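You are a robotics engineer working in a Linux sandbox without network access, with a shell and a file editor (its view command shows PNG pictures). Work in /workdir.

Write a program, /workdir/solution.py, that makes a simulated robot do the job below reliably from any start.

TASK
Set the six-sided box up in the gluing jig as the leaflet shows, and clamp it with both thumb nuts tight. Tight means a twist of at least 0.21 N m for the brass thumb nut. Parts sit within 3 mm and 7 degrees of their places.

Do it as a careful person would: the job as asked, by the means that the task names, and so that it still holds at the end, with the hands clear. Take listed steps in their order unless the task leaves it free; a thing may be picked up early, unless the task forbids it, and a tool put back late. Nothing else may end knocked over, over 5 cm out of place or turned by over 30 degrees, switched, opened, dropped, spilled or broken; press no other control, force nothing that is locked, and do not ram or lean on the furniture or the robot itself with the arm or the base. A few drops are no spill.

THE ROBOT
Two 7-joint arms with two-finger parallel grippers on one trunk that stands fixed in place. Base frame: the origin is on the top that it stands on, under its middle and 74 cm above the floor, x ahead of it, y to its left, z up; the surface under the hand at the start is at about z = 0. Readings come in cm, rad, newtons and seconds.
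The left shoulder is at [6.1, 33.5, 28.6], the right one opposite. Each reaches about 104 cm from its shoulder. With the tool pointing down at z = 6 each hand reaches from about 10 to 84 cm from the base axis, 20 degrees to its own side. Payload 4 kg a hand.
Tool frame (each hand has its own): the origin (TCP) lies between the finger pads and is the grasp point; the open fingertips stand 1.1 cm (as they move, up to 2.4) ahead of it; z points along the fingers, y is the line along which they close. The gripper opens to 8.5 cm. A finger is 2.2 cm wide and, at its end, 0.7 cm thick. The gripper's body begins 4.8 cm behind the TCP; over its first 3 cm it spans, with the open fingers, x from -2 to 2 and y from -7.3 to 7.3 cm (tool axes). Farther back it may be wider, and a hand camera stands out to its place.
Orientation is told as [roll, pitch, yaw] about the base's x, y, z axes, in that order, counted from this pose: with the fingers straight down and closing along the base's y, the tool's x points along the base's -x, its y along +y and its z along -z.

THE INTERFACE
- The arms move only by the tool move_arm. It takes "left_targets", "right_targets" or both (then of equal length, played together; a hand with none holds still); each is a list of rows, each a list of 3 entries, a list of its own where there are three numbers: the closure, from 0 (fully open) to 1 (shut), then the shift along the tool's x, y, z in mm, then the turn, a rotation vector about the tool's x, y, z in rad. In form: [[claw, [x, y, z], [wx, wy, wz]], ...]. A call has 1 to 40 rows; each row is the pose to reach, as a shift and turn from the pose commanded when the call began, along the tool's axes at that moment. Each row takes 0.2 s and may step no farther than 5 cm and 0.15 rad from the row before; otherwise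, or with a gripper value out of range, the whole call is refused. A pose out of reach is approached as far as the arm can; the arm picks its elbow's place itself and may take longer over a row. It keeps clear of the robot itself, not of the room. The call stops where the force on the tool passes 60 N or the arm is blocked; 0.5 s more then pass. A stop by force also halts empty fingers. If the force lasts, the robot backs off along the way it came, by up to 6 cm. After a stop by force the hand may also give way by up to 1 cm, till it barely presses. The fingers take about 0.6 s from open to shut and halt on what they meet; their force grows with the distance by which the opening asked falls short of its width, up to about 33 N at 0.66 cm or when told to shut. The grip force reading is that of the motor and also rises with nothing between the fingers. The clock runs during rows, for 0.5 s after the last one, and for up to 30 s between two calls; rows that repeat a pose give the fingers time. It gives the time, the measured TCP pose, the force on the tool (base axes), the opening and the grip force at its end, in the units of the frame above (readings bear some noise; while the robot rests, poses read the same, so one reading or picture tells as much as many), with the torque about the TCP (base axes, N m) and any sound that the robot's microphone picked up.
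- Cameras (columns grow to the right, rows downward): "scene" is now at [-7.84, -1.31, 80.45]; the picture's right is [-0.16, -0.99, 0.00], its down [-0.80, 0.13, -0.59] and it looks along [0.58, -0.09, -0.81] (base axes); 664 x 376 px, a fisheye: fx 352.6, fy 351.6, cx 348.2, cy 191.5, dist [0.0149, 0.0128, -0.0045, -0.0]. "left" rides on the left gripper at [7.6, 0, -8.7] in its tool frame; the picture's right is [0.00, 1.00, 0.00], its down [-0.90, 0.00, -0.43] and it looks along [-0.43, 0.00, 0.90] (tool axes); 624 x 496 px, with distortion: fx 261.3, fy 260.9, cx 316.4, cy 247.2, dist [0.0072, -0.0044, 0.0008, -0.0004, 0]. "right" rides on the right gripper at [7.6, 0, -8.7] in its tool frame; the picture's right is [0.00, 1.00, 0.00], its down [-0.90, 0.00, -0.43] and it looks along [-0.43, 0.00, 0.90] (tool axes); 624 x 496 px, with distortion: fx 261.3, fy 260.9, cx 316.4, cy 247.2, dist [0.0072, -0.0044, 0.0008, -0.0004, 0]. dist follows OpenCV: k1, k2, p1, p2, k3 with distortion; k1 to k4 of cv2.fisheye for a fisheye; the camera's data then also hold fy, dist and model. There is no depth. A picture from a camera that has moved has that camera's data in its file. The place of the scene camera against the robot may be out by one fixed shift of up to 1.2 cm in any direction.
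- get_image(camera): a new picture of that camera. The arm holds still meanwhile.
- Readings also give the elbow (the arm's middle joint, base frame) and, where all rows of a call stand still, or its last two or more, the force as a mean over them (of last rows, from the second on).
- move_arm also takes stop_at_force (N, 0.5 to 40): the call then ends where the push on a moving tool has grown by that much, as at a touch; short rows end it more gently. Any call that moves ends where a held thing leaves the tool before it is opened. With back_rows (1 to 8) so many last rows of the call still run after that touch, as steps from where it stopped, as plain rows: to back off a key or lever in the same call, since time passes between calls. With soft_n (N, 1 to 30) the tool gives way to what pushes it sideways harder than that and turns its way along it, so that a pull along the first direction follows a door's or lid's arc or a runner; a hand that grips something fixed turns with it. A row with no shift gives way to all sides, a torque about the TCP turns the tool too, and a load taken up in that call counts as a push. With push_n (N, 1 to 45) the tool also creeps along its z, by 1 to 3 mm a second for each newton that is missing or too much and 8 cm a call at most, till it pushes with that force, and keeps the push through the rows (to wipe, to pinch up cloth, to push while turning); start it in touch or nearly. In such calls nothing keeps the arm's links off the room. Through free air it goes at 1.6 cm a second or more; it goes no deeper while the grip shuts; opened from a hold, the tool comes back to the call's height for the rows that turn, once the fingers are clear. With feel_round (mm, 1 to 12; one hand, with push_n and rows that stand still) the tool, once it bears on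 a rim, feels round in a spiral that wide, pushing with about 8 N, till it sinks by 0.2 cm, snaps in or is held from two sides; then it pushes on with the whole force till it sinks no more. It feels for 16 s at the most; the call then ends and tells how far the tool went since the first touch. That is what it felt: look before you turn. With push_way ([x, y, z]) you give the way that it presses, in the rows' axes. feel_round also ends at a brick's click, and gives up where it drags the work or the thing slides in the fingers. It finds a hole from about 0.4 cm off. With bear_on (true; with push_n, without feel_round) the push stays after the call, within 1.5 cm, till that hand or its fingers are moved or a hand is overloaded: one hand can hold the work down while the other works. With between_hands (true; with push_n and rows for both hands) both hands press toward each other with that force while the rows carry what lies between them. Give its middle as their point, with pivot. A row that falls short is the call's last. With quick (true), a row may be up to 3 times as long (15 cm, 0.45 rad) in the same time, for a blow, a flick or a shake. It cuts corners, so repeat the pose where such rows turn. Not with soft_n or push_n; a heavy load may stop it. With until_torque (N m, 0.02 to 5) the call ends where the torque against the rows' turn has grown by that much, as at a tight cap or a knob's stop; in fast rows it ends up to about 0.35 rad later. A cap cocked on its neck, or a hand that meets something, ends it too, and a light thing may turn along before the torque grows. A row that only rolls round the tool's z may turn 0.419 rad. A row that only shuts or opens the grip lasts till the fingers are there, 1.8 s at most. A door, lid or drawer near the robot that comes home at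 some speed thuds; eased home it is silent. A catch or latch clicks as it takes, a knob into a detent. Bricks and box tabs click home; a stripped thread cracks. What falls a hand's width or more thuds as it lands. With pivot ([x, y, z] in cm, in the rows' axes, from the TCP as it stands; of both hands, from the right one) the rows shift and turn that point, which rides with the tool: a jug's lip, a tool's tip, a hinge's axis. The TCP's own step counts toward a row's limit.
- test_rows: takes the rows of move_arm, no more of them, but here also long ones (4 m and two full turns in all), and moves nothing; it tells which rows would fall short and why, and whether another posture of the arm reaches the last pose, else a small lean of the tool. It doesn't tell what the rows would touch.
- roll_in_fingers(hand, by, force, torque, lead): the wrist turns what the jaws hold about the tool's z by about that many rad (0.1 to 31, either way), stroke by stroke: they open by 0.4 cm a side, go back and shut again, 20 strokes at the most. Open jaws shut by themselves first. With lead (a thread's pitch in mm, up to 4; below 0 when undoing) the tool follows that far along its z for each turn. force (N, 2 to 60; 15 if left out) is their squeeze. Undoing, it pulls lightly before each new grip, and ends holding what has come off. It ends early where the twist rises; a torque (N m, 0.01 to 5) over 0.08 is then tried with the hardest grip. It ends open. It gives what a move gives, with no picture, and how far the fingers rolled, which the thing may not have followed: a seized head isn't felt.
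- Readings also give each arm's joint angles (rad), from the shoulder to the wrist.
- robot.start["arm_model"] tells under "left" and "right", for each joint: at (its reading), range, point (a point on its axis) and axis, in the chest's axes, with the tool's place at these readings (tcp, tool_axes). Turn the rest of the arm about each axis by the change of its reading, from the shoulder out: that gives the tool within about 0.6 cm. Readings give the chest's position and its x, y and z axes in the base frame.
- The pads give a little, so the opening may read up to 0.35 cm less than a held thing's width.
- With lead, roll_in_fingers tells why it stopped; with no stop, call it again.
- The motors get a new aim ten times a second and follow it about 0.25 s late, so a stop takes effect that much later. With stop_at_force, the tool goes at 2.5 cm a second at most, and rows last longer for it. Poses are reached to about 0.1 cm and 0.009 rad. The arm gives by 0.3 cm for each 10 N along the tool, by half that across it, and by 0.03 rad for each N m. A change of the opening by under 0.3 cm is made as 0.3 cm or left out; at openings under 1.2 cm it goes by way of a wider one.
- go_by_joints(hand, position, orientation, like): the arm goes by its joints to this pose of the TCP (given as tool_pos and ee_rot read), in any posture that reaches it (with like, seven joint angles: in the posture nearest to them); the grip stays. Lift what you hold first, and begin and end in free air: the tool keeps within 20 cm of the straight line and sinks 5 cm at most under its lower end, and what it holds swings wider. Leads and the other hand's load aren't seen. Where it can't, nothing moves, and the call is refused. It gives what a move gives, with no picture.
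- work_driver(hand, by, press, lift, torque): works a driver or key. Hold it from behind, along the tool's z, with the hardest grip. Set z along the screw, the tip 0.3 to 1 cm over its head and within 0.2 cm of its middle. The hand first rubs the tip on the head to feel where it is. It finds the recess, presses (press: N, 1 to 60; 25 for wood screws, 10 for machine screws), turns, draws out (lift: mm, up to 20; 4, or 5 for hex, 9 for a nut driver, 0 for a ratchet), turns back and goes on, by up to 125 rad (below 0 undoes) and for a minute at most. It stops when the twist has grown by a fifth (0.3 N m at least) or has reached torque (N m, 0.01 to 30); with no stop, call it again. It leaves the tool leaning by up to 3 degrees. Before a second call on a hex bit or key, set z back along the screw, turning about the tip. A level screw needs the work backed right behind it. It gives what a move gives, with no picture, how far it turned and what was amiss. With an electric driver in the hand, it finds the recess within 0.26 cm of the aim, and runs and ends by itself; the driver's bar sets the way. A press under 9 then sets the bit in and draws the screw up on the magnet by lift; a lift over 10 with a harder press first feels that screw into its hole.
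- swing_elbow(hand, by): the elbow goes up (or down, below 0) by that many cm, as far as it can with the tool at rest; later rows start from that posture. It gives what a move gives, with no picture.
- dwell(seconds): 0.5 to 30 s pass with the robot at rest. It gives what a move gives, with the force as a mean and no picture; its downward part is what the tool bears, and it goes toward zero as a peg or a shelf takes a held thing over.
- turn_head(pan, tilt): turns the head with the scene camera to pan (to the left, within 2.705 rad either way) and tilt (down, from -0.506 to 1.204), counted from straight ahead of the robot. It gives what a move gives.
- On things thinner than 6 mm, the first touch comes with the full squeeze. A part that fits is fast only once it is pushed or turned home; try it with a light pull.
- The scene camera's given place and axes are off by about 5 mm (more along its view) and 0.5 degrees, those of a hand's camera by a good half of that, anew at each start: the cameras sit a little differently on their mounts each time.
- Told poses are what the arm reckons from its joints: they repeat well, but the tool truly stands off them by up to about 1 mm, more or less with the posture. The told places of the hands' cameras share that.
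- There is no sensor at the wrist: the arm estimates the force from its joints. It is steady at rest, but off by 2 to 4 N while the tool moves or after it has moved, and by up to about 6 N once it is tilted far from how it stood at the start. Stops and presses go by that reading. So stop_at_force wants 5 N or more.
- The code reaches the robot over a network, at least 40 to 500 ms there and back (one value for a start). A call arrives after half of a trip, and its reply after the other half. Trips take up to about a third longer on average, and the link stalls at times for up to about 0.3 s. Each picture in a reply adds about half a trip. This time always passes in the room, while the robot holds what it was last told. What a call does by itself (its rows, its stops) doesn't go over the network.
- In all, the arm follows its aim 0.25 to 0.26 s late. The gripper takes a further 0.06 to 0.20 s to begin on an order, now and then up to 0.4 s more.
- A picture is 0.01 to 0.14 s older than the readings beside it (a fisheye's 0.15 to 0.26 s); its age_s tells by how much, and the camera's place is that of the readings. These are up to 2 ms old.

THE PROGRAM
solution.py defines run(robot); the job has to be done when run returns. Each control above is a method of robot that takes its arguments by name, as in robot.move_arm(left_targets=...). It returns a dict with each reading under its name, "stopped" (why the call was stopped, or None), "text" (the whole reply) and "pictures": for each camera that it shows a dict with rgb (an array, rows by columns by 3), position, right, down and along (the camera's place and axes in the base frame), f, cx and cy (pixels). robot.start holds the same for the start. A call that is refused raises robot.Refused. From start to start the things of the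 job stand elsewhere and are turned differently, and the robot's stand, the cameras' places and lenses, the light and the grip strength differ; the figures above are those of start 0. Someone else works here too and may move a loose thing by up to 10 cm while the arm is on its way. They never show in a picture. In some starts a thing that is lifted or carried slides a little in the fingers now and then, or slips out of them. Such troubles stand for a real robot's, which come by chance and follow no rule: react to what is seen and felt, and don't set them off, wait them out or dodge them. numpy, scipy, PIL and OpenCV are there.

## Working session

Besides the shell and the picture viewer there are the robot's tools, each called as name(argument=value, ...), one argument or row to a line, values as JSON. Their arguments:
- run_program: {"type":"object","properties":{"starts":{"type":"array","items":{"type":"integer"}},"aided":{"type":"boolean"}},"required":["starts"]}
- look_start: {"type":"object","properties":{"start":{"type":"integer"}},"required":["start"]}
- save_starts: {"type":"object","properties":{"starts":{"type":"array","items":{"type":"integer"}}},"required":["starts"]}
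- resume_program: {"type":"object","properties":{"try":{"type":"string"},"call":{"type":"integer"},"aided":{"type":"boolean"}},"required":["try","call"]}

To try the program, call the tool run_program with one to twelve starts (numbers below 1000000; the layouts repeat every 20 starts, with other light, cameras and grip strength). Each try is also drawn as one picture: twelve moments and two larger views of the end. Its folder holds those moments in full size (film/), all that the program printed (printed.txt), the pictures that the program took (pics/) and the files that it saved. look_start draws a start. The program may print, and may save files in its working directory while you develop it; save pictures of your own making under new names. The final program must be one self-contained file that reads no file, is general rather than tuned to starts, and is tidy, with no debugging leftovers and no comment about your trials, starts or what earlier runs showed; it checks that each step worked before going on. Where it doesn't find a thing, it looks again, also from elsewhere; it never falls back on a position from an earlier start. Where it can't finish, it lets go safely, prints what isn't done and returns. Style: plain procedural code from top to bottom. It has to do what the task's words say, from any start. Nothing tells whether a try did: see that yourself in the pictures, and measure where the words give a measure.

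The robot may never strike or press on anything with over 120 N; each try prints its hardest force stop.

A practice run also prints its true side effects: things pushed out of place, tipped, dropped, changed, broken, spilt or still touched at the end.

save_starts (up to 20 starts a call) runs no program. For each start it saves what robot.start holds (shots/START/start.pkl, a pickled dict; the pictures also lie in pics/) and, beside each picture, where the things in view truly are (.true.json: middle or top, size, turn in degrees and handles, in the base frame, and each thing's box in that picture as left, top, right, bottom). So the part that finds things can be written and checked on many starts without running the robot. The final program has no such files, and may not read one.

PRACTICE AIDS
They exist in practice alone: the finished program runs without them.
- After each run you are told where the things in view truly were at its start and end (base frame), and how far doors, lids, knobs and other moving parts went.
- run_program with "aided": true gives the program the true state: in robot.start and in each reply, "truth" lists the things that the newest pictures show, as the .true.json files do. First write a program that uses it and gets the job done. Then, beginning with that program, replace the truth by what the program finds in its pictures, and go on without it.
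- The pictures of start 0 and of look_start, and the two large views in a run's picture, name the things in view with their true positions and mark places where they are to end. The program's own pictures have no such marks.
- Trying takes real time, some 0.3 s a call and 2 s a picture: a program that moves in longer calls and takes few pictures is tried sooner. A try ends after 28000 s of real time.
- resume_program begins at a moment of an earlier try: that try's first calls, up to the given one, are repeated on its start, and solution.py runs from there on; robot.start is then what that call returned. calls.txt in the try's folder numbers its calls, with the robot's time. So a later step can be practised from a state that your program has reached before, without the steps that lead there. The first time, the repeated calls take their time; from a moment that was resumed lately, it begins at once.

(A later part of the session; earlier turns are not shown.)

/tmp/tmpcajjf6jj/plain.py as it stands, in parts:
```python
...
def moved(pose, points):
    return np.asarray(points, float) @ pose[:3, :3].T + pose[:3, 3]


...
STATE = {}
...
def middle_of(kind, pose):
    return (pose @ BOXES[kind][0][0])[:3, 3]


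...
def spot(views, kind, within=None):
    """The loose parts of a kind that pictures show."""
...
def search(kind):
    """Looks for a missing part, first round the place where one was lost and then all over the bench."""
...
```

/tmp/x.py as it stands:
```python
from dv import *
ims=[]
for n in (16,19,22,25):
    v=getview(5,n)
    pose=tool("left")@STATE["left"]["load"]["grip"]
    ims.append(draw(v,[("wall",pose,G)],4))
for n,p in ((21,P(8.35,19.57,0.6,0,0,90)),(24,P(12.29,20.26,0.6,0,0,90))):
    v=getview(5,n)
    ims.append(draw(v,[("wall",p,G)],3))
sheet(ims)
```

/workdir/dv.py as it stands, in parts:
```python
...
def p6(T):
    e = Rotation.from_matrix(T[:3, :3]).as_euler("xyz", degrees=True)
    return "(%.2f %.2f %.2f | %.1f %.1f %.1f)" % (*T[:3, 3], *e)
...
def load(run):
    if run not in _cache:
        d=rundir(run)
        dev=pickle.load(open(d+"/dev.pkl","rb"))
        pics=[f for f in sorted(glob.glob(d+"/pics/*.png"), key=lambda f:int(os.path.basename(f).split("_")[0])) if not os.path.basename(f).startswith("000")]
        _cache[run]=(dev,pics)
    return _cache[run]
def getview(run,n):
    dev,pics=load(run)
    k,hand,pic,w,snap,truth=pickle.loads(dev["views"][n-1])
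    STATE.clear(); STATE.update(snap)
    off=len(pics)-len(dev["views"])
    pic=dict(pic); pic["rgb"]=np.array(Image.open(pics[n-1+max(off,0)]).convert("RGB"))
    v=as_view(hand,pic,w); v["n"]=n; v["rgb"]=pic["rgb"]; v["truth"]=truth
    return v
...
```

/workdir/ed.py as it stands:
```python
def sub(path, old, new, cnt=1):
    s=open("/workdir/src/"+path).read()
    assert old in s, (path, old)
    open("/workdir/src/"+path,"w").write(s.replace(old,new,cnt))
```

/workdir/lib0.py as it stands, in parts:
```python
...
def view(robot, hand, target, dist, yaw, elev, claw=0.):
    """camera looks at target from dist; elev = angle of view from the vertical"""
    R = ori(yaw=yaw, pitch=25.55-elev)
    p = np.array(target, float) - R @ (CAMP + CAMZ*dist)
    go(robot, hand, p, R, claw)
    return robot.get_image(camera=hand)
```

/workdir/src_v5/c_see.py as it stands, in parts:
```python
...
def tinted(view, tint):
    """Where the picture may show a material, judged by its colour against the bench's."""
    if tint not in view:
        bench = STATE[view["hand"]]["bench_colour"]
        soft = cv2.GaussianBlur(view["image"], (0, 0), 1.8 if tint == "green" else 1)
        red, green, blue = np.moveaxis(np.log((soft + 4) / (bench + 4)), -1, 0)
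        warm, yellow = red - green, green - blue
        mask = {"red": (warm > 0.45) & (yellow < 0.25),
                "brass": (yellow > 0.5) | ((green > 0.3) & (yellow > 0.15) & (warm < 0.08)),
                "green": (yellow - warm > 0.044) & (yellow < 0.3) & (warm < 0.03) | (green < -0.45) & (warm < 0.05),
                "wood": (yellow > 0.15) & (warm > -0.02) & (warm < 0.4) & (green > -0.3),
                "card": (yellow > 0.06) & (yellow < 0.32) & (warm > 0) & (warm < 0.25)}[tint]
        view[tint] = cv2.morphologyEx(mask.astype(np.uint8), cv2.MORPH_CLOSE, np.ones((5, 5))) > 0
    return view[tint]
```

View /workdir/v/a.png

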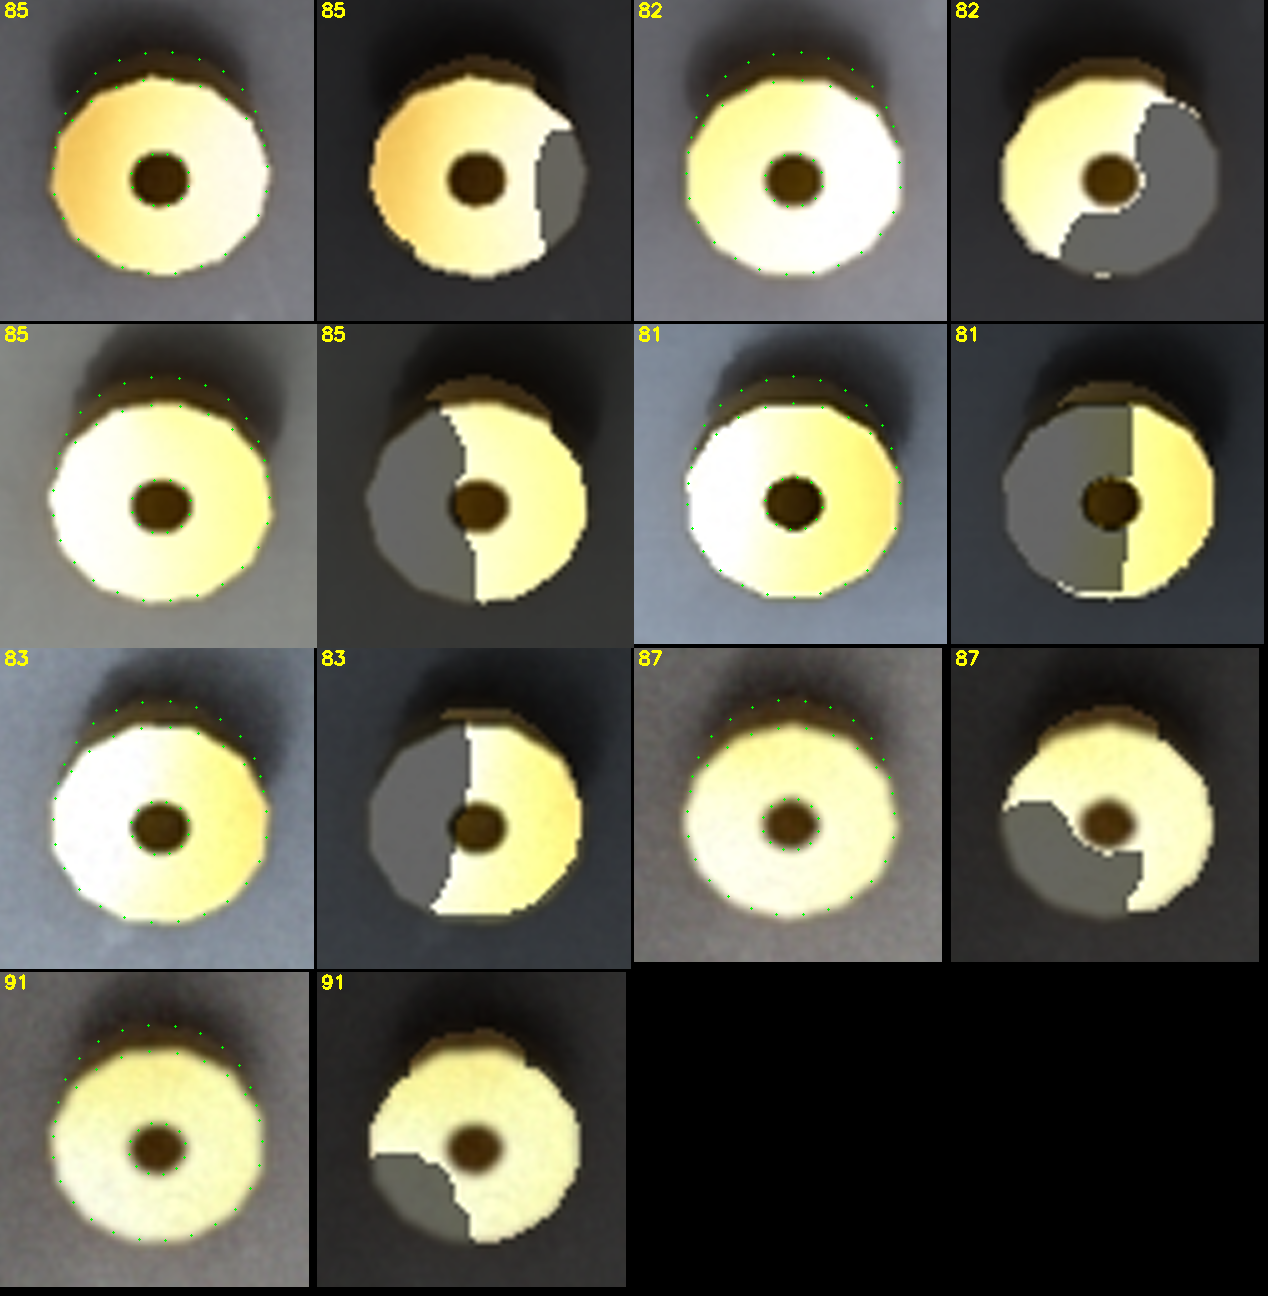

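```bash
cd /workdir && cat > y.py <<'E'
from dv import *
import re,warnings,time; warnings.simplefilter("ignore")
for run in sorted(glob.glob("runs/032_*")):
    dev,_=load(run); txt=""; t0=time.time()
    first=min(int(re.search(r"look_again \w+ pic (\d+)",l)[1]) for l in open(run+"/log.txt") if "look_again" in l)
    lf=[int(re.search(r"pic (\d+)",l)[1]) for l in open(run+"/log.txt") if "find_leaflet" in l][0]
    for n in range(lf,first):
        v=getview(run,n)
        if v["hand"]!="right": continue
        STATE["fixed"]=pickle.loads(dev["views"][first])[4]["fixed"]
        T=[moved(inv(STATE["right"]["jig"]),t["centre"]) for t in v["truth"] if "nut" in t["name"]]
        txt+=" %d:"%n
        for lost in (None,np.zeros(3)):
            STATE["lost"]=lost
            txt+="["+" ".join(("ok" if T and min(norm(middle_of("nut",p)-c) for c in T)<1 else "BAD"+p6(p))+("" if p[2,2]>.9 else "(%.1f)"%p[2,2]) for p in spot([v],"nut"))+"]"
    print(run[5:],txt,"%.0fs"%(time.time()-t0),flush=True)
E
python3 y.py > v/before.txt; python3 - <<'E'
from ed import sub
sub("c_see.py", '''        view[tint] = cv2.morphologyEx''','''        if tint == "brass":
            glare = (soft[..., 1] > 225) & (green > 0.2)
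            mask |= glare & (cv2.dilate(mask.astype(np.uint8), np.ones((31, 31))) > 0)
        view[tint] = cv2.morphologyEx''')
E
python3 y.py > v/after.txt; cat v/before.txt; echo; cat v/after.txt; python3 x.py 2>&1 | tail -4
```

```text
032_start45  13:[][] 14:[BAD(-17.12 -43.58 -0.00 | -0.0 0.0 -4.1) ok][BAD(-17.12 -43.58 -0.00 | -0.0 0.0 -4.1) ok] 15:[BAD(-17.07 -43.57 -0.00 | 0.0 0.0 -7.9) ok][BAD(-17.07 -43.57 -0.00 | 0.0 0.0 -7.9) ok] 5s
032_start58  13:[ok][ok] 14:[ok BAD(-22.42 -24.09 -0.00 | 0.0 -0.0 -8.1)][ok BAD(-22.42 -24.09 -0.00 | 0.0 -0.0 -8.1)] 15:[BAD(-22.46 -24.05 -0.00 | 0.0 -0.0 -3.8)][BAD(-22.46 -24.05 -0.00 | 0.0 -0.0 -3.8)] 5s
032_start59  13:[BAD(-2.68 -40.81 -0.00 | 0.0 -0.0 -5.3)][BAD(-2.68 -40.81 -0.00 | 0.0 -0.0 -5.3)] 14:[ok][ok] 15:[BAD(-2.69 -40.75 -0.00 | 0.0 -0.0 6.4) ok][BAD(-2.69 -40.75 -0.00 | 0.0 -0.0 6.4) ok] 5s
032_start60  13:[ok BAD(2.69 -16.77 -0.00 | 0.0 -0.0 7.1)][ok BAD(2.69 -16.77 -0.00 | 0.0 -0.0 7.1)] 14:[ok BAD(2.67 -16.75 -0.00 | 0.0 -0.0 3.6)][ok BAD(2.67 -16.75 -0.00 | 0.0 -0.0 3.6)] 15:[BAD(2.65 -16.76 -0.00 | -0.0 0.0 -2.0) ok][BAD(2.65 -16.76 -0.00 | -0.0 0.0 -2.0) ok] 6s
032_start61  13:[ok BAD(-18.36 -12.42 0.00 | 0.0 -0.0 4.1)][ok BAD(-18.36 -12.42 -0.00 | 0.0 -0.0 -2.0) BAD(10.15 32.94 0.65 | -0.0 46.5 86.6)(0.7)] 14:[BAD(-18.36 -12.30 -0.00 | 0.0 -0.0 3.1) ok][BAD(-18.36 -12.30 -0.00 | 0.0 -0.0 3.1) ok BAD(-1.42 3.01 2.66 | -180.0 90.0 -1.5)(-0.0) BAD(0.35 -4.28 1.46 | -1.0 90.0 -84.2)(0.0)] 15:[ok][ok] 13s
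032_start62  13:[BAD(2.64 -20.41 -0.00 | -0.0 -0.0 -3.3) ok][BAD(2.64 -20.41 -0.00 | -0.0 -0.0 -3.3) ok] 14:[BAD(2.64 -20.43 -0.00 | 0.0 0.0 -2.5) ok][BAD(2.64 -20.43 -0.00 | 0.0 0.0 -2.5) ok] 15:[ok BAD(2.61 -20.37 -0.00 | -0.0 0.0 -0.1)][ok BAD(2.61 -20.37 -0.00 | -0.0 0.0 -0.1)] 6s
032_start63  13:[ok BAD(-8.27 -46.44 -0.00 | -0.0 0.0 3.3)][ok BAD(-8.27 -46.44 -0.00 | -0.0 0.0 3.3)] 14:[ok BAD(-8.24 -46.47 -0.00 | -0.0 0.0 3.5)][ok BAD(-8.24 -46.47 -0.00 | -0.0 0.0 3.5)] 15:[BAD(-8.22 -46.42 -0.00 | -0.0 0.0 4.8) ok][BAD(-8.22 -46.42 -0.00 | -0.0 0.0 4.8) ok] 6s
032_start64  13:[ok][ok] 14:[BAD(-9.42 -30.07 -0.00 | -0.0 -0.0 -0.4)][BAD(-9.42 -30.07 -0.00 | -0.0 -0.0 -0.4)] 15:[ok BAD(-9.34 -30.17 -0.00 | 0.0 0.0 4.3)][ok BAD(-9.34 -30.17 -0.00 | 0.0 0.0 4.3)] 16:[BAD(-9.40 -30.10 0.00 | 0.0 0.0 -1.2)][BAD(-9.40 -30.10 0.00 | 0.0 0.0 -1.2)] 17:[BAD(-9.35 -30.24 -0.00 | 0.0 0.0 -2.8) ok][BAD(-9.35 -30.24 -0.00 | 0.0 0.0 -2.8) ok] 9s
032_start66  13:[BAD(-3.01 -24.94 -0.00 | 0.0 -0.0 1.2) ok][BAD(-3.01 -24.94 -0.00 | 0.0 -0.0 1.2) BAD(1.91 -50.07 1.46 | -177.4 90.0 -101.1)(-0.0)] 14:[BAD(-3.00 -25.04 -0.00 | -0.0 -0.0 -3.3) ok][BAD(-3.00 -25.04 -0.00 | -0.0 -0.0 -3.3) ok BAD(-1.13 -0.32 2.66 | 177.3 90.0 -7.4)(-0.0)] 15:[ok BAD(-2.92 -25.04 -0.00 | 0.0 0.0 2.9)][ok BAD(-2.92 -25.04 -0.00 | 0.0 0.0 2.9)] 12s
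032_start67  13:[ok][ok] 14:[ok BAD(-10.17 -32.31 -0.00 | 0.0 0.0 -6.5)][ok BAD(-10.17 -32.31 -0.00 | 0.0 0.0 -6.5)] 15:[ok BAD(-10.28 -32.25 0.00 | 0.0 0.0 1.2)][ok BAD(-10.28 -32.25 0.00 | 0.0 0.0 1.2)] 16:[BAD(-10.19 -32.32 -0.00 | 0.0 0.0 -0.2)][BAD(-10.19 -32.32 -0.00 | 0.0 0.0 -0.2)] 17:[BAD(-10.30 -32.25 -0.00 | 0.0 -0.0 -2.6) ok][BAD(-10.30 -32.25 -0.00 | 0.0 -0.0 -2.6) ok] 18:[ok BAD(-10.27 -32.31 -0.00 | 0.0 -0.0 1.4)][ok BAD(-10.27 -32.31 -0.00 | 0.0 -0.0 1.4)] 12s
032_start69  13:[ok BAD(4.31 -47.11 -0.00 | -0.0 0.0 3.9)][ok BAD(4.31 -47.11 -0.00 | -0.0 0.0 3.9)] 14:[ok BAD(4.28 -47.05 0.00 | -0.0 0.0 1.7)][ok BAD(4.28 -47.05 0.00 | -0.0 0.0 1.7) BAD(-1.43 4.39 0.65 | 0.0 46.5 87.0)(0.7) BAD(-1.25 1.30 2.66 | -1.8 90.0 -179.0)(0.0)] 10s
032_start76  13:[BAD(8.20 -16.44 -0.00 | -0.0 -0.0 3.6)][BAD(8.20 -16.44 -0.00 | -0.0 -0.0 3.6)] 14:[ok BAD(8.19 -16.46 -0.00 | -0.0 -0.0 6.7)][BAD(9.28 -16.06 0.65 | 0.0 46.5 -160.1)(0.7) ok] 15:[ok][ok] 6s

032_start45  13:[][] 14:[BAD(-17.12 -43.58 -0.00 | -0.0 0.0 -4.1) ok][BAD(-17.12 -43.58 -0.00 | -0.0 0.0 -4.1) ok] 15:[BAD(-17.07 -43.57 -0.00 | 0.0 0.0 -7.9) ok][BAD(-17.07 -43.57 -0.00 | 0.0 0.0 -7.9) ok] 5s
032_start58  13:[ok][ok] 14:[ok BAD(-22.42 -24.09 -0.00 | 0.0 -0.0 -8.1)][ok BAD(-22.42 -24.09 -0.00 | 0.0 -0.0 -8.1)] 15:[BAD(-22.46 -24.05 -0.00 | 0.0 -0.0 -3.8)][BAD(-22.46 -24.05 -0.00 | 0.0 -0.0 -3.8)] 7s
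032_start59  13:[BAD(-2.68 -40.81 -0.00 | 0.0 -0.0 -5.3)][BAD(-2.68 -40.81 -0.00 | 0.0 -0.0 -5.3)] 14:[ok][ok] 15:[BAD(-2.69 -40.75 -0.00 | 0.0 -0.0 6.4) ok][BAD(-2.69 -40.75 -0.00 | 0.0 -0.0 6.4) ok] 5s
032_start60  13:[ok BAD(2.69 -16.77 -0.00 | 0.0 -0.0 7.1)][ok BAD(2.69 -16.77 -0.00 | 0.0 -0.0 7.1)] 14:[ok BAD(2.67 -16.75 -0.00 | 0.0 -0.0 3.6)][ok BAD(2.67 -16.75 -0.00 | 0.0 -0.0 3.6)] 15:[BAD(2.65 -16.76 -0.00 | -0.0 0.0 -2.0) ok][BAD(2.65 -16.76 -0.00 | -0.0 0.0 -2.0) ok] 5s
032_start61  13:[ok BAD(-18.36 -12.42 0.00 | 0.0 -0.0 4.1)][ok BAD(-18.36 -12.42 -0.00 | 0.0 -0.0 -2.0) BAD(10.15 32.94 0.65 | -0.0 46.5 86.6)(0.7)] 14:[BAD(-18.36 -12.30 -0.00 | 0.0 -0.0 3.1) ok][BAD(-18.36 -12.30 -0.00 | 0.0 -0.0 3.1) ok BAD(-1.42 3.01 2.66 | -180.0 90.0 -1.5)(-0.0) BAD(0.35 -4.28 1.46 | -1.0 90.0 -84.2)(0.0)] 15:[ok][ok BAD(-2.84 3.71 0.65 | 0.0 46.5 151.8)(0.7)] 17s
032_start62  13:[BAD(2.64 -20.41 -0.00 | -0.0 -0.0 -3.3) ok][BAD(2.64 -20.41 -0.00 | -0.0 -0.0 -3.3) ok BAD(8.15 35.78 0.65 | 0.0 46.6 123.3)(0.7) BAD(6.07 34.35 0.65 | 0.0 46.6 124.9)(0.7) BAD(12.75 33.67 1.46 | -3.5 90.0 1.7)(0.0)] 14:[BAD(2.64 -20.43 -0.00 | 0.0 0.0 -2.5) ok][BAD(2.64 -20.43 -0.00 | 0.0 0.0 -2.5) ok] 15:[ok BAD(2.60 -20.38 -0.00 | -0.0 0.0 1.3)][ok BAD(2.60 -20.38 -0.00 | -0.0 0.0 1.3)] 12s
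032_start63  13:[ok BAD(-8.27 -46.44 -0.00 | -0.0 0.0 3.3)][ok BAD(-8.27 -46.44 -0.00 | -0.0 0.0 3.3)] 14:[ok BAD(-8.24 -46.47 -0.00 | -0.0 0.0 3.5)][ok BAD(-8.24 -46.47 -0.00 | -0.0 0.0 3.5)] 15:[BAD(-8.22 -46.42 -0.00 | -0.0 0.0 4.8) ok][BAD(-8.22 -46.42 -0.00 | -0.0 0.0 4.8) ok] 5s
032_start64  13:[ok][ok] 14:[BAD(-9.42 -30.07 -0.00 | -0.0 -0.0 -0.4)][BAD(-9.42 -30.07 -0.00 | -0.0 -0.0 -0.4)] 15:[ok BAD(-9.34 -30.17 -0.00 | 0.0 0.0 4.3)][ok BAD(-9.34 -30.17 -0.00 | 0.0 0.0 4.3)] 16:[BAD(-9.40 -30.10 0.00 | 0.0 0.0 -1.2)][BAD(-9.40 -30.10 0.00 | 0.0 0.0 -1.2)] 17:[BAD(-9.35 -30.24 -0.00 | 0.0 0.0 -2.8) ok][BAD(-9.35 -30.24 -0.00 | 0.0 0.0 -2.8) ok] 9s
032_start66  13:[BAD(-3.01 -24.94 -0.00 | 0.0 -0.0 1.2) ok][BAD(-3.01 -24.94 -0.00 | 0.0 -0.0 1.2) BAD(1.91 -50.07 1.46 | -177.4 90.0 -101.1)(-0.0)] 14:[BAD(-3.00 -25.04 -0.00 | -0.0 -0.0 -3.5) ok][BAD(-3.00 -25.04 -0.00 | -0.0 -0.0 -3.5) ok] 15:[ok BAD(-2.92 -25.04 -0.00 | 0.0 0.0 2.9)][ok BAD(-2.92 -25.04 -0.00 | 0.0 0.0 2.9)] 17s
032_start67  13:[ok][ok] 14:[ok BAD(-10.17 -32.31 -0.00 | 0.0 0.0 -6.5)][ok BAD(-10.17 -32.31 -0.00 | 0.0 0.0 -6.5)] 15:[ok BAD(-10.28 -32.25 0.00 | 0.0 0.0 1.2)][ok BAD(-10.28 -32.25 0.00 | 0.0 0.0 1.2)] 16:[BAD(-10.19 -32.32 -0.00 | 0.0 0.0 -0.2)][BAD(-10.19 -32.32 -0.00 | 0.0 0.0 -0.2)] 17:[BAD(-10.30 -32.25 -0.00 | 0.0 -0.0 -2.6) ok][BAD(-10.30 -32.25 -0.00 | 0.0 -0.0 -2.6) ok] 18:[ok BAD(-10.27 -32.31 -0.00 | 0.0 -0.0 1.4)][ok BAD(-10.27 -32.31 -0.00 | 0.0 -0.0 1.4)] 12s
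032_start69  13:[ok BAD(4.31 -47.11 -0.00 | -0.0 0.0 3.9)][ok BAD(4.31 -47.11 -0.00 | -0.0 0.0 3.9)] 14:[ok BAD(4.28 -47.05 0.00 | -0.0 0.0 1.7)][ok BAD(4.28 -47.05 0.00 | -0.0 0.0 1.7) BAD(-1.16 2.97 2.66 | 180.0 90.0 0.0)(-0.0)] 10s
032_start76  13:[BAD(8.20 -16.44 -0.00 | -0.0 -0.0 3.6)][BAD(8.20 -16.44 -0.00 | -0.0 -0.0 3.6)] 14:[ok BAD(8.19 -16.46 -0.00 | -0.0 -0.0 6.7)][BAD(9.28 -16.06 0.65 | 0.0 46.5 -160.1)(0.7) ok] 15:[ok BAD(8.23 -16.42 -0.00 | 0.0 0.0 -0.1)][ok BAD(8.23 -16.42 -0.00 | 0.0 0.0 -0.1)] 6s
    ~~~~~^^^^^^^^^^^^
  File "/workdir/dv.py", line 54, in sheet
    h=max(i.shape[0] for i in ims); w=max(i.shape[1] for i in ims)
ValueError: max() iterable argument is empty
```

```bash
cd /workdir && wc -l src/*.py && cat src/d_find.py && cat y.py && cat build.sh
```

```text
  248 src/a_geo.py
  318 src/b_arm.py
  178 src/c_see.py
  248 src/d_find.py
  125 src/dev.py
  315 src/e_move.py
  306 src/f_job.py
 1738 total


# ---------------------------------------------------------------- finding the jig and the parts

TINT = {"jig": "wood", "wall": "card", "block": "red", "board": "card", "pad": "wood", "bar": "green", "nut": "brass"}
# Points of a part that have its colour, from wherever they are seen.
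CORE = {
    "jig": np.vstack([(0, 0, 2.6), np.c_[hexagon(3.5), np.full(6, 2.6)]]),
    "wall": grid([0, -2, 2], [0], [3.2, 4]),
    "block": grid([-0.3], [0], [2.75, 1, 4.5]),
    "board": np.vstack([(0, 0, 0.15), np.c_[hexagon(3.3), np.full(6, 0.15)]]),
    "pad": np.vstack([(0, 0, 0.9), np.c_[hexagon(3.9), np.full(6, 0.9)]]),
    "bar": grid([0, -4, 4, -8, 8], [0], [0.9]),
    "nut": grid([0, -0.9, 0.9], [0], [1.2]),
}
BENCH_AREA = (-42, 36), (-62, 44)
# How a part stands to begin with: its pose, its possible turns and where on the bench it may be.
STANDS = {
    "wall": [(frame(z=0.6), [90], ((x, x + 0.1), (18.5, 20.6))) for x in RACK_SLOTS],
    "block": [(frame(), range(0, 360, 10), BENCH_AREA)],
    "board": [(frame(z=5.9, roll=90), [90], ((-6, -2), (30, 37)))],
    "pad": [(frame(), range(0, 60, 3), BENCH_AREA)],
    "bar": [(frame(), np.arange(0, 180, 1.5), BENCH_AREA)],
    "nut": [(frame(), [0], BENCH_AREA)],
}
# A fallen block lies on its back, on a side or on its notch; a nut stands on its rim, lies upside down or leans.
ON_RIM, UPSIDE_DOWN, LEANING = frame(z=1.46, pitch=90), frame(z=1.7, pitch=180), frame(z=0.65, pitch=46.5)
LYING = {"block": [frame(z=height, roll=roll) @ frame(pitch=90) @ frame(0.5, 0, -2.75)
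                   for roll, height in ((0, 1.4), (90, 1.3), (180, 1.4))],
         "nut": [ON_RIM, UPSIDE_DOWN]}
FALLEN = {kind: [(raised(stand, z), turns, area) for stand, turns in stands
                 for z, area in ((0, BENCH_AREA), (1.2, ((-10, 10), (-12.5, 12.5))))]
          for kind, stands in {"block": [(stand, range(0, 360, 10)) for stand in [frame()] + LYING["block"]],
                               "nut": [(frame(), [0]), (UPSIDE_DOWN, [0]), (ON_RIM, range(0, 360, 10)),
                                       (LEANING, range(0, 360, 10))]}.items()}


def middle_of(kind, pose):
    return (pose @ BOXES[kind][0][0])[:3, 3]


def lying(kind, pose):
    return kind in LYING and pose[2, 2] < 0.8


def fit_loose(views, kind, guess, cover):
    """Fits a loose part, which rests flat unless it has fallen and two pictures say otherwise. Gives pose and support."""
    slack = (0.4, 0.4, 0.2, 2, 2, 8) if lying(kind, guess) and len(views) > 1 else (0.4, 0.4, 0.02, 0.2, 0.2, 8)
    return fit(views, kind, guess, slack, cover, TINT[kind], frame(*middle_of(kind, guess)))[:2]


def bench_colour(view):
    """The commonest colour of a picture taken from above."""
    colours = cv2.GaussianBlur(view["image"], (0, 0), 2)[view["free"] > 0][::7]
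    hues = np.diff(np.log(colours + 4), axis=1)
    counts, *bins = np.histogram2d(*hues.T, bins=np.arange(-0.6, 0.6, 0.01))
    peak = np.unravel_index(cv2.GaussianBlur(counts, (0, 0), 1.5).argmax(), counts.shape)
    return np.median(colours[norm(hues - [bins[0][peak[0]], bins[1][peak[1]]] - 0.005, axis=1) < 0.04], axis=0)


def candidates(view, shape, stands, within=None):
    """Poses at which a shape has the right colour, the best match of edges first."""
    into_camera, mask, core = inv(eye(view)), tinted(view, TINT[shape]), CORE[shape]

    def has_tint(points, unseen):
        pixels = to_pixels(view, moved(into_camera, points))
        return np.where(sample(view["free"], pixels) > 0, sample(mask, pixels), unseen)

    found = []
    for stand, turns, (xs, ys) in stands:
        stand = frame(*-moved(stand, core[0])[:2]) @ stand
        places = grid(np.arange(*xs, 0.25), np.arange(*ys, 0.25))
        if within is not None:
            places = places[norm(places[:, :2] - within[0][:2], axis=1) < within[1]]
        places = places[has_tint(places + moved(stand, core[0]), False)]
        for turn in turns:
            pose, shifts = frame(yaw=turn) @ stand, places
            for point in moved(pose, core[1:]):
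                shifts = shifts[has_tint(shifts + point, True)]
            if len(shifts):
                scores = scan(view, shape, pose, shifts)
                found += [(scores[k], frame(*shifts[k]) @ pose) for k in np.argsort(-scores)[:40] if scores[k] > 0.2]
    return sorted(found, key=lambda one: -one[0])


def overlap(kind, one, other):
    return distance(moved(one, CORE[kind]), placed(other, BOXES[kind])).min() < 0.8


def in_line(view, kind, pose, others):
    """Whether the picture's patch of a part is also that of other parts, in front of it or behind it."""
    place, boxes = eye(view)[:3, 3], [one for other in others for one in placed(other, BOXES[kind])]
    return hidden(place, place + 2 * (moved(pose, CORE[kind]) - place), boxes).mean() > 0.5


def spot(views, kind, within=None):
    """The loose parts of a kind that pictures show."""
    stands = FALLEN[kind] if kind in FALLEN and STATE["lost"] is not None else STANDS[kind]
    guesses = [one for view in views for one in candidates(view, kind, stands, within)]
    seated, tried, found = list(STATE["seated"][kind].values()), [], []
    for score, guess in sorted(guesses, key=lambda one: -one[0]):
        rivals = [(best, one) for best, one in tried if norm(middle_of(kind, one) - middle_of(kind, guess)) < 2.5]
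        alike = [one for _, one in rivals if gap(guess, one)[1] < 50]
        if rivals and score < 0.75 * rivals[0][0] or len(alike) >= 2 or any(near(guess, one, 0.7, 25) for one in alike):
            continue
        if len(tried) >= 90:
            break
        tried.append((score, guess))
        pose, support = fit_loose(views, kind, guess, STATE["fixed"])
        if support > 0.55 and distance(middle_of(kind, pose)[None], STATE["fixed"])[0] > 0:
            found.append((support, pose))
    parts = []
    for support, pose in sorted(found, key=lambda one: -one[0]):
        doubled = kind == "block" and all(in_line(view, kind, pose, seated + parts) for view in views)
        if not doubled and not any(overlap(kind, pose, other) for other in seated + parts):
            parts.append(pose)
    return parts


def take_stock(views, kinds, within=None):
    """Brings the list of loose parts up to date with pictures."""
    for kind in kinds:
        seen = spot(views, kind, within)
        kept = [pose for pose in STATE["loose"][kind] if not any(overlap(kind, pose, one) for one in seen)]
        STATE["loose"][kind] = kept + seen


def sighting(hand, target, away, headings, leans=(0,), below=12.0):
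    """A pose from which the camera sees a point that far off and that many degrees from the tool's axis."""
    sight = STATE[hand]["mount"][:3, 3] + away * np.array([-np.sin(np.radians(below)), 0, np.cos(np.radians(below))])
    for lean, heading in itertools.product(leans, headings):
        pose = tool_at(*target, heading, lean) @ frame(*-sight)
        angles = posture(hand, pose)
        if angles is not None and min(hand_room(pose, 8.5, obstacles()), arm_room(hand, angles)) > 1.5:
            return pose
    return None


def park(hand):
    """Takes a hand up and out of the other's way."""
    side = 1 if hand == "left" else -1
    pose = inv(STATE[hand]["jig"]) @ tool_at(32, 36 * side, 33, 180)
    return gap(tool(hand), pose)[0] < 1 or travel(hand, pose) or jump(hand, pose, posture(hand, pose)) is None


def fit_jig(view, guess):
    """Fits the jig about a guessed pose, allowing for a camera that sits off its told place."""
    shifts = grid(span(2.1, 0.15), span(2.1, 0.15), span(1.5, 0.3))
    _, guess = best_match(view, "jig", [guess @ frame(yaw=turn) for turn in (0, -1.2, 1.2)], shifts)[0]
    return fit([view], "jig", guess, (0.5, 0.5, 0.5, 0.5, 0.5, 1.5))[:2]


def find_jig(hand):
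    """Looks for the jig from above, from one place after another, and gives its pose."""
    side = 1 if hand == "left" else -1
    for x, y in ((36, 5 * side), (28, -10 * side), (42, 20 * side), (44, -10 * side)):
        pose = sighting(hand, (x, y, 0), 43, (180, 225, 135), (10,), 15)
        if not travel(hand, pose):
            continue
        view = look(hand)
        STATE[hand]["bench_colour"] = bench_colour(view)
        stands = [(frame(), range(-90, 90, 3), ((10, 70), (-40, 40)))]
        for _, guess in candidates(view, "jig", stands)[:1]:
            jig, support = fit_jig(view, guess)
            if support > 0.6:
                return frame(*jig[:2, 3], yaw=heading_of(jig[:, 0]))
    return None


def calibrate(hand):
    """Views the jig from all round to learn both where it is and how the camera truly sits on the hand."""
    side = 1 if hand == "left" else -1
    if STATE[hand]["bench_colour"] is None:
        if not any(travel(hand, sighting(hand, (x, 0, 0), 38, (180, 225, 135), (10, 20, 0), 15)) for x in (-8, -2, 4)):
            return False
        STATE[hand]["bench_colour"] = bench_colour(look(hand))
    views, seen = [], []
    for heading, lean, away in ((180, 0, 23), (90, -20, 26), (10, 0, 23), (-80, 0, 23), (-150, 20, 23),
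                                (135, 10, 28), (50, -10, 28), (-40, 0, 28)):
        pose = sighting(hand, (0, 0, 2), away, side * (heading + np.array([0, 20, -20, 40, -40])), (lean,))
        if len(views) < 5 and travel(hand, pose):
            view = look(hand)
            jig, support = fit_jig(view, np.eye(4))
            if support > 0.6:
                views, seen = views + [view], seen + [jig]
    if len(views) < 3:
        return False

    def misses(errors):
        apart = [untwist(inv(twist(errors[:6])) @ eye(view) @ twist(errors[6:]) @ inv(eye(view)) @ jig)
                 for view, jig in zip(views, seen)]
        return np.r_[np.ravel(apart / np.repeat([0.07, 0.004], 3)),
                     errors / (1, 1, 0.06, 0.001, 0.001, 0.03, 0.4, 0.4, 0.4, 0.006, 0.006, 0.006)]

    errors = least_squares(misses, np.zeros(12)).x
    STATE[hand]["mount_error"] = STATE[hand]["mount_error"] @ twist(errors[6:])
    jig, support, change = fit(views, "jig", twist(errors[:6]), (0.1, 0.1, 0.03, 0.05, 0.05, 0.2),
                               reaches=(2, 1.5, 1.5), mount_slack=(0.1,) * 6)
    STATE[hand].update(jig=STATE[hand]["jig"] @ jig, mount_error=STATE[hand]["mount_error"] @ change)
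    return support > 0.5


def find_leaflet(hand):
    """Finds where the leaflet stands behind the jig. Gives its boxes, wider ones if it is not made out."""
    for y in (0, -15, 15):
        pose = sighting(hand, (12, y, 0), 42, (180, 200, 160), (15, 5, 25), 20)
        if travel(hand, pose):
            view, shifts = look(hand), grid(np.arange(12, 24, 0.25), span(20, 0.25))
            _, guess = best_match(view, "leaflet", [frame(yaw=turn) for turn in span(8, 1)], shifts)[0]
            leaflet, support, _ = fit([view], "leaflet", guess, (0.5, 0.5, 0, 0, 1, 2))
            if support > 0.5:
                return placed(leaflet, LEAFLET_BOXES)
    return placed(frame(16, -3), LEAFLET_BOXES) + placed(frame(16, 8), LEAFLET_BOXES)


LOOKOUTS = {"left": [(3, 22, 27), (10, 32, 32), (-6, 26, 30), (18, 28, 30), (-18, 15, 34)],
            "right": [(-12, -20, 38), (8, -36, 38), (-12, -46, 36), (-20, 2, 34), (20, -42, 32), (-26, -18, 30),
                      (-26, -48, 30), (4, -12, 30)]}


def missing(kind):
    return len(SEATS[kind]) - len(STATE["seated"][kind]) - len(STATE["loose"][kind])


def survey(hand, kinds):
    """Looks over the bench from one place after another till all the loose parts of these kinds are found."""
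    for x, y, away in LOOKOUTS[hand]:
        if all(missing(kind) <= 0 for kind in kinds):
            return
        park(OTHER[hand])
        set_opening(hand, 8.5)
        if travel(hand, sighting(hand, (x, y, 0), away, (180, 210, 150, 240, 120, 270, 90, 0), (5,), 15)):
            take_stock([look(hand)], kinds)


def search(kind):
    """Looks for a missing part, first round the place where one was lost and then all over the bench."""
    hand, place, views = HAND[kind], STATE["lost"], []
    park(OTHER[hand])
    set_opening(hand, 8.5)
    for heading in () if place is None else (180, 90, 270, 0):
        pose = sighting(hand, (*place[:2], 0), 28, heading + np.array([0, 30, -30]), (-10, 5, 20), 15)
        if missing(kind) > 0 and travel(hand, pose):
            views.append(look(hand))
            if len(views) > 1:
                take_stock(views[-2:], [kind], (place, 18))
    survey(hand, [kind])
    survey(OTHER[hand], [kind])
from dv import *
import re,warnings,time; warnings.simplefilter("ignore")
for run in sorted(glob.glob("runs/032_*")):
    dev,_=load(run); txt=""; t0=time.time()
    first=min(int(re.search(r"look_again \w+ pic (\d+)",l)[1]) for l in open(run+"/log.txt") if "look_again" in l)
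    lf=[int(re.search(r"pic (\d+)",l)[1]) for l in open(run+"/log.txt") if "find_leaflet" in l][0]
    for n in range(lf,first):
        v=getview(run,n)
        if v["hand"]!="right": continue
        STATE["fixed"]=pickle.loads(dev["views"][first])[4]["fixed"]
        T=[moved(inv(STATE["right"]["jig"]),t["centre"]) for t in v["truth"] if "nut" in t["name"]]
        txt+=" %d:"%n
        for lost in (None,np.zeros(3)):
            STATE["lost"]=lost
            txt+="["+" ".join(("ok" if T and min(norm(middle_of("nut",p)-c) for c in T)<1 else "BAD"+p6(p))+("" if p[2,2]>.9 else "(%.1f)"%p[2,2]) for p in spot([v],"nut"))+"]"
    print(run[5:],txt,"%.0fs"%(time.time()-t0),flush=True)
#!/bin/sh
# build.sh            plain
# build.sh dev [run call]
cd /workdir/src; cat [a-h]_*.py > ../solution.py
if [ -n "$1" ]; then cat dev.py >> ../solution.py; fi
if [ -n "$3" ]; then echo "RESUME = (\"$2\", $3)" >> ../solution.py; fi
if [ -n "$4" ]; then cat $4 >> ../solution.py; fi
cd ..; python3 -m py_compile solution.py
```

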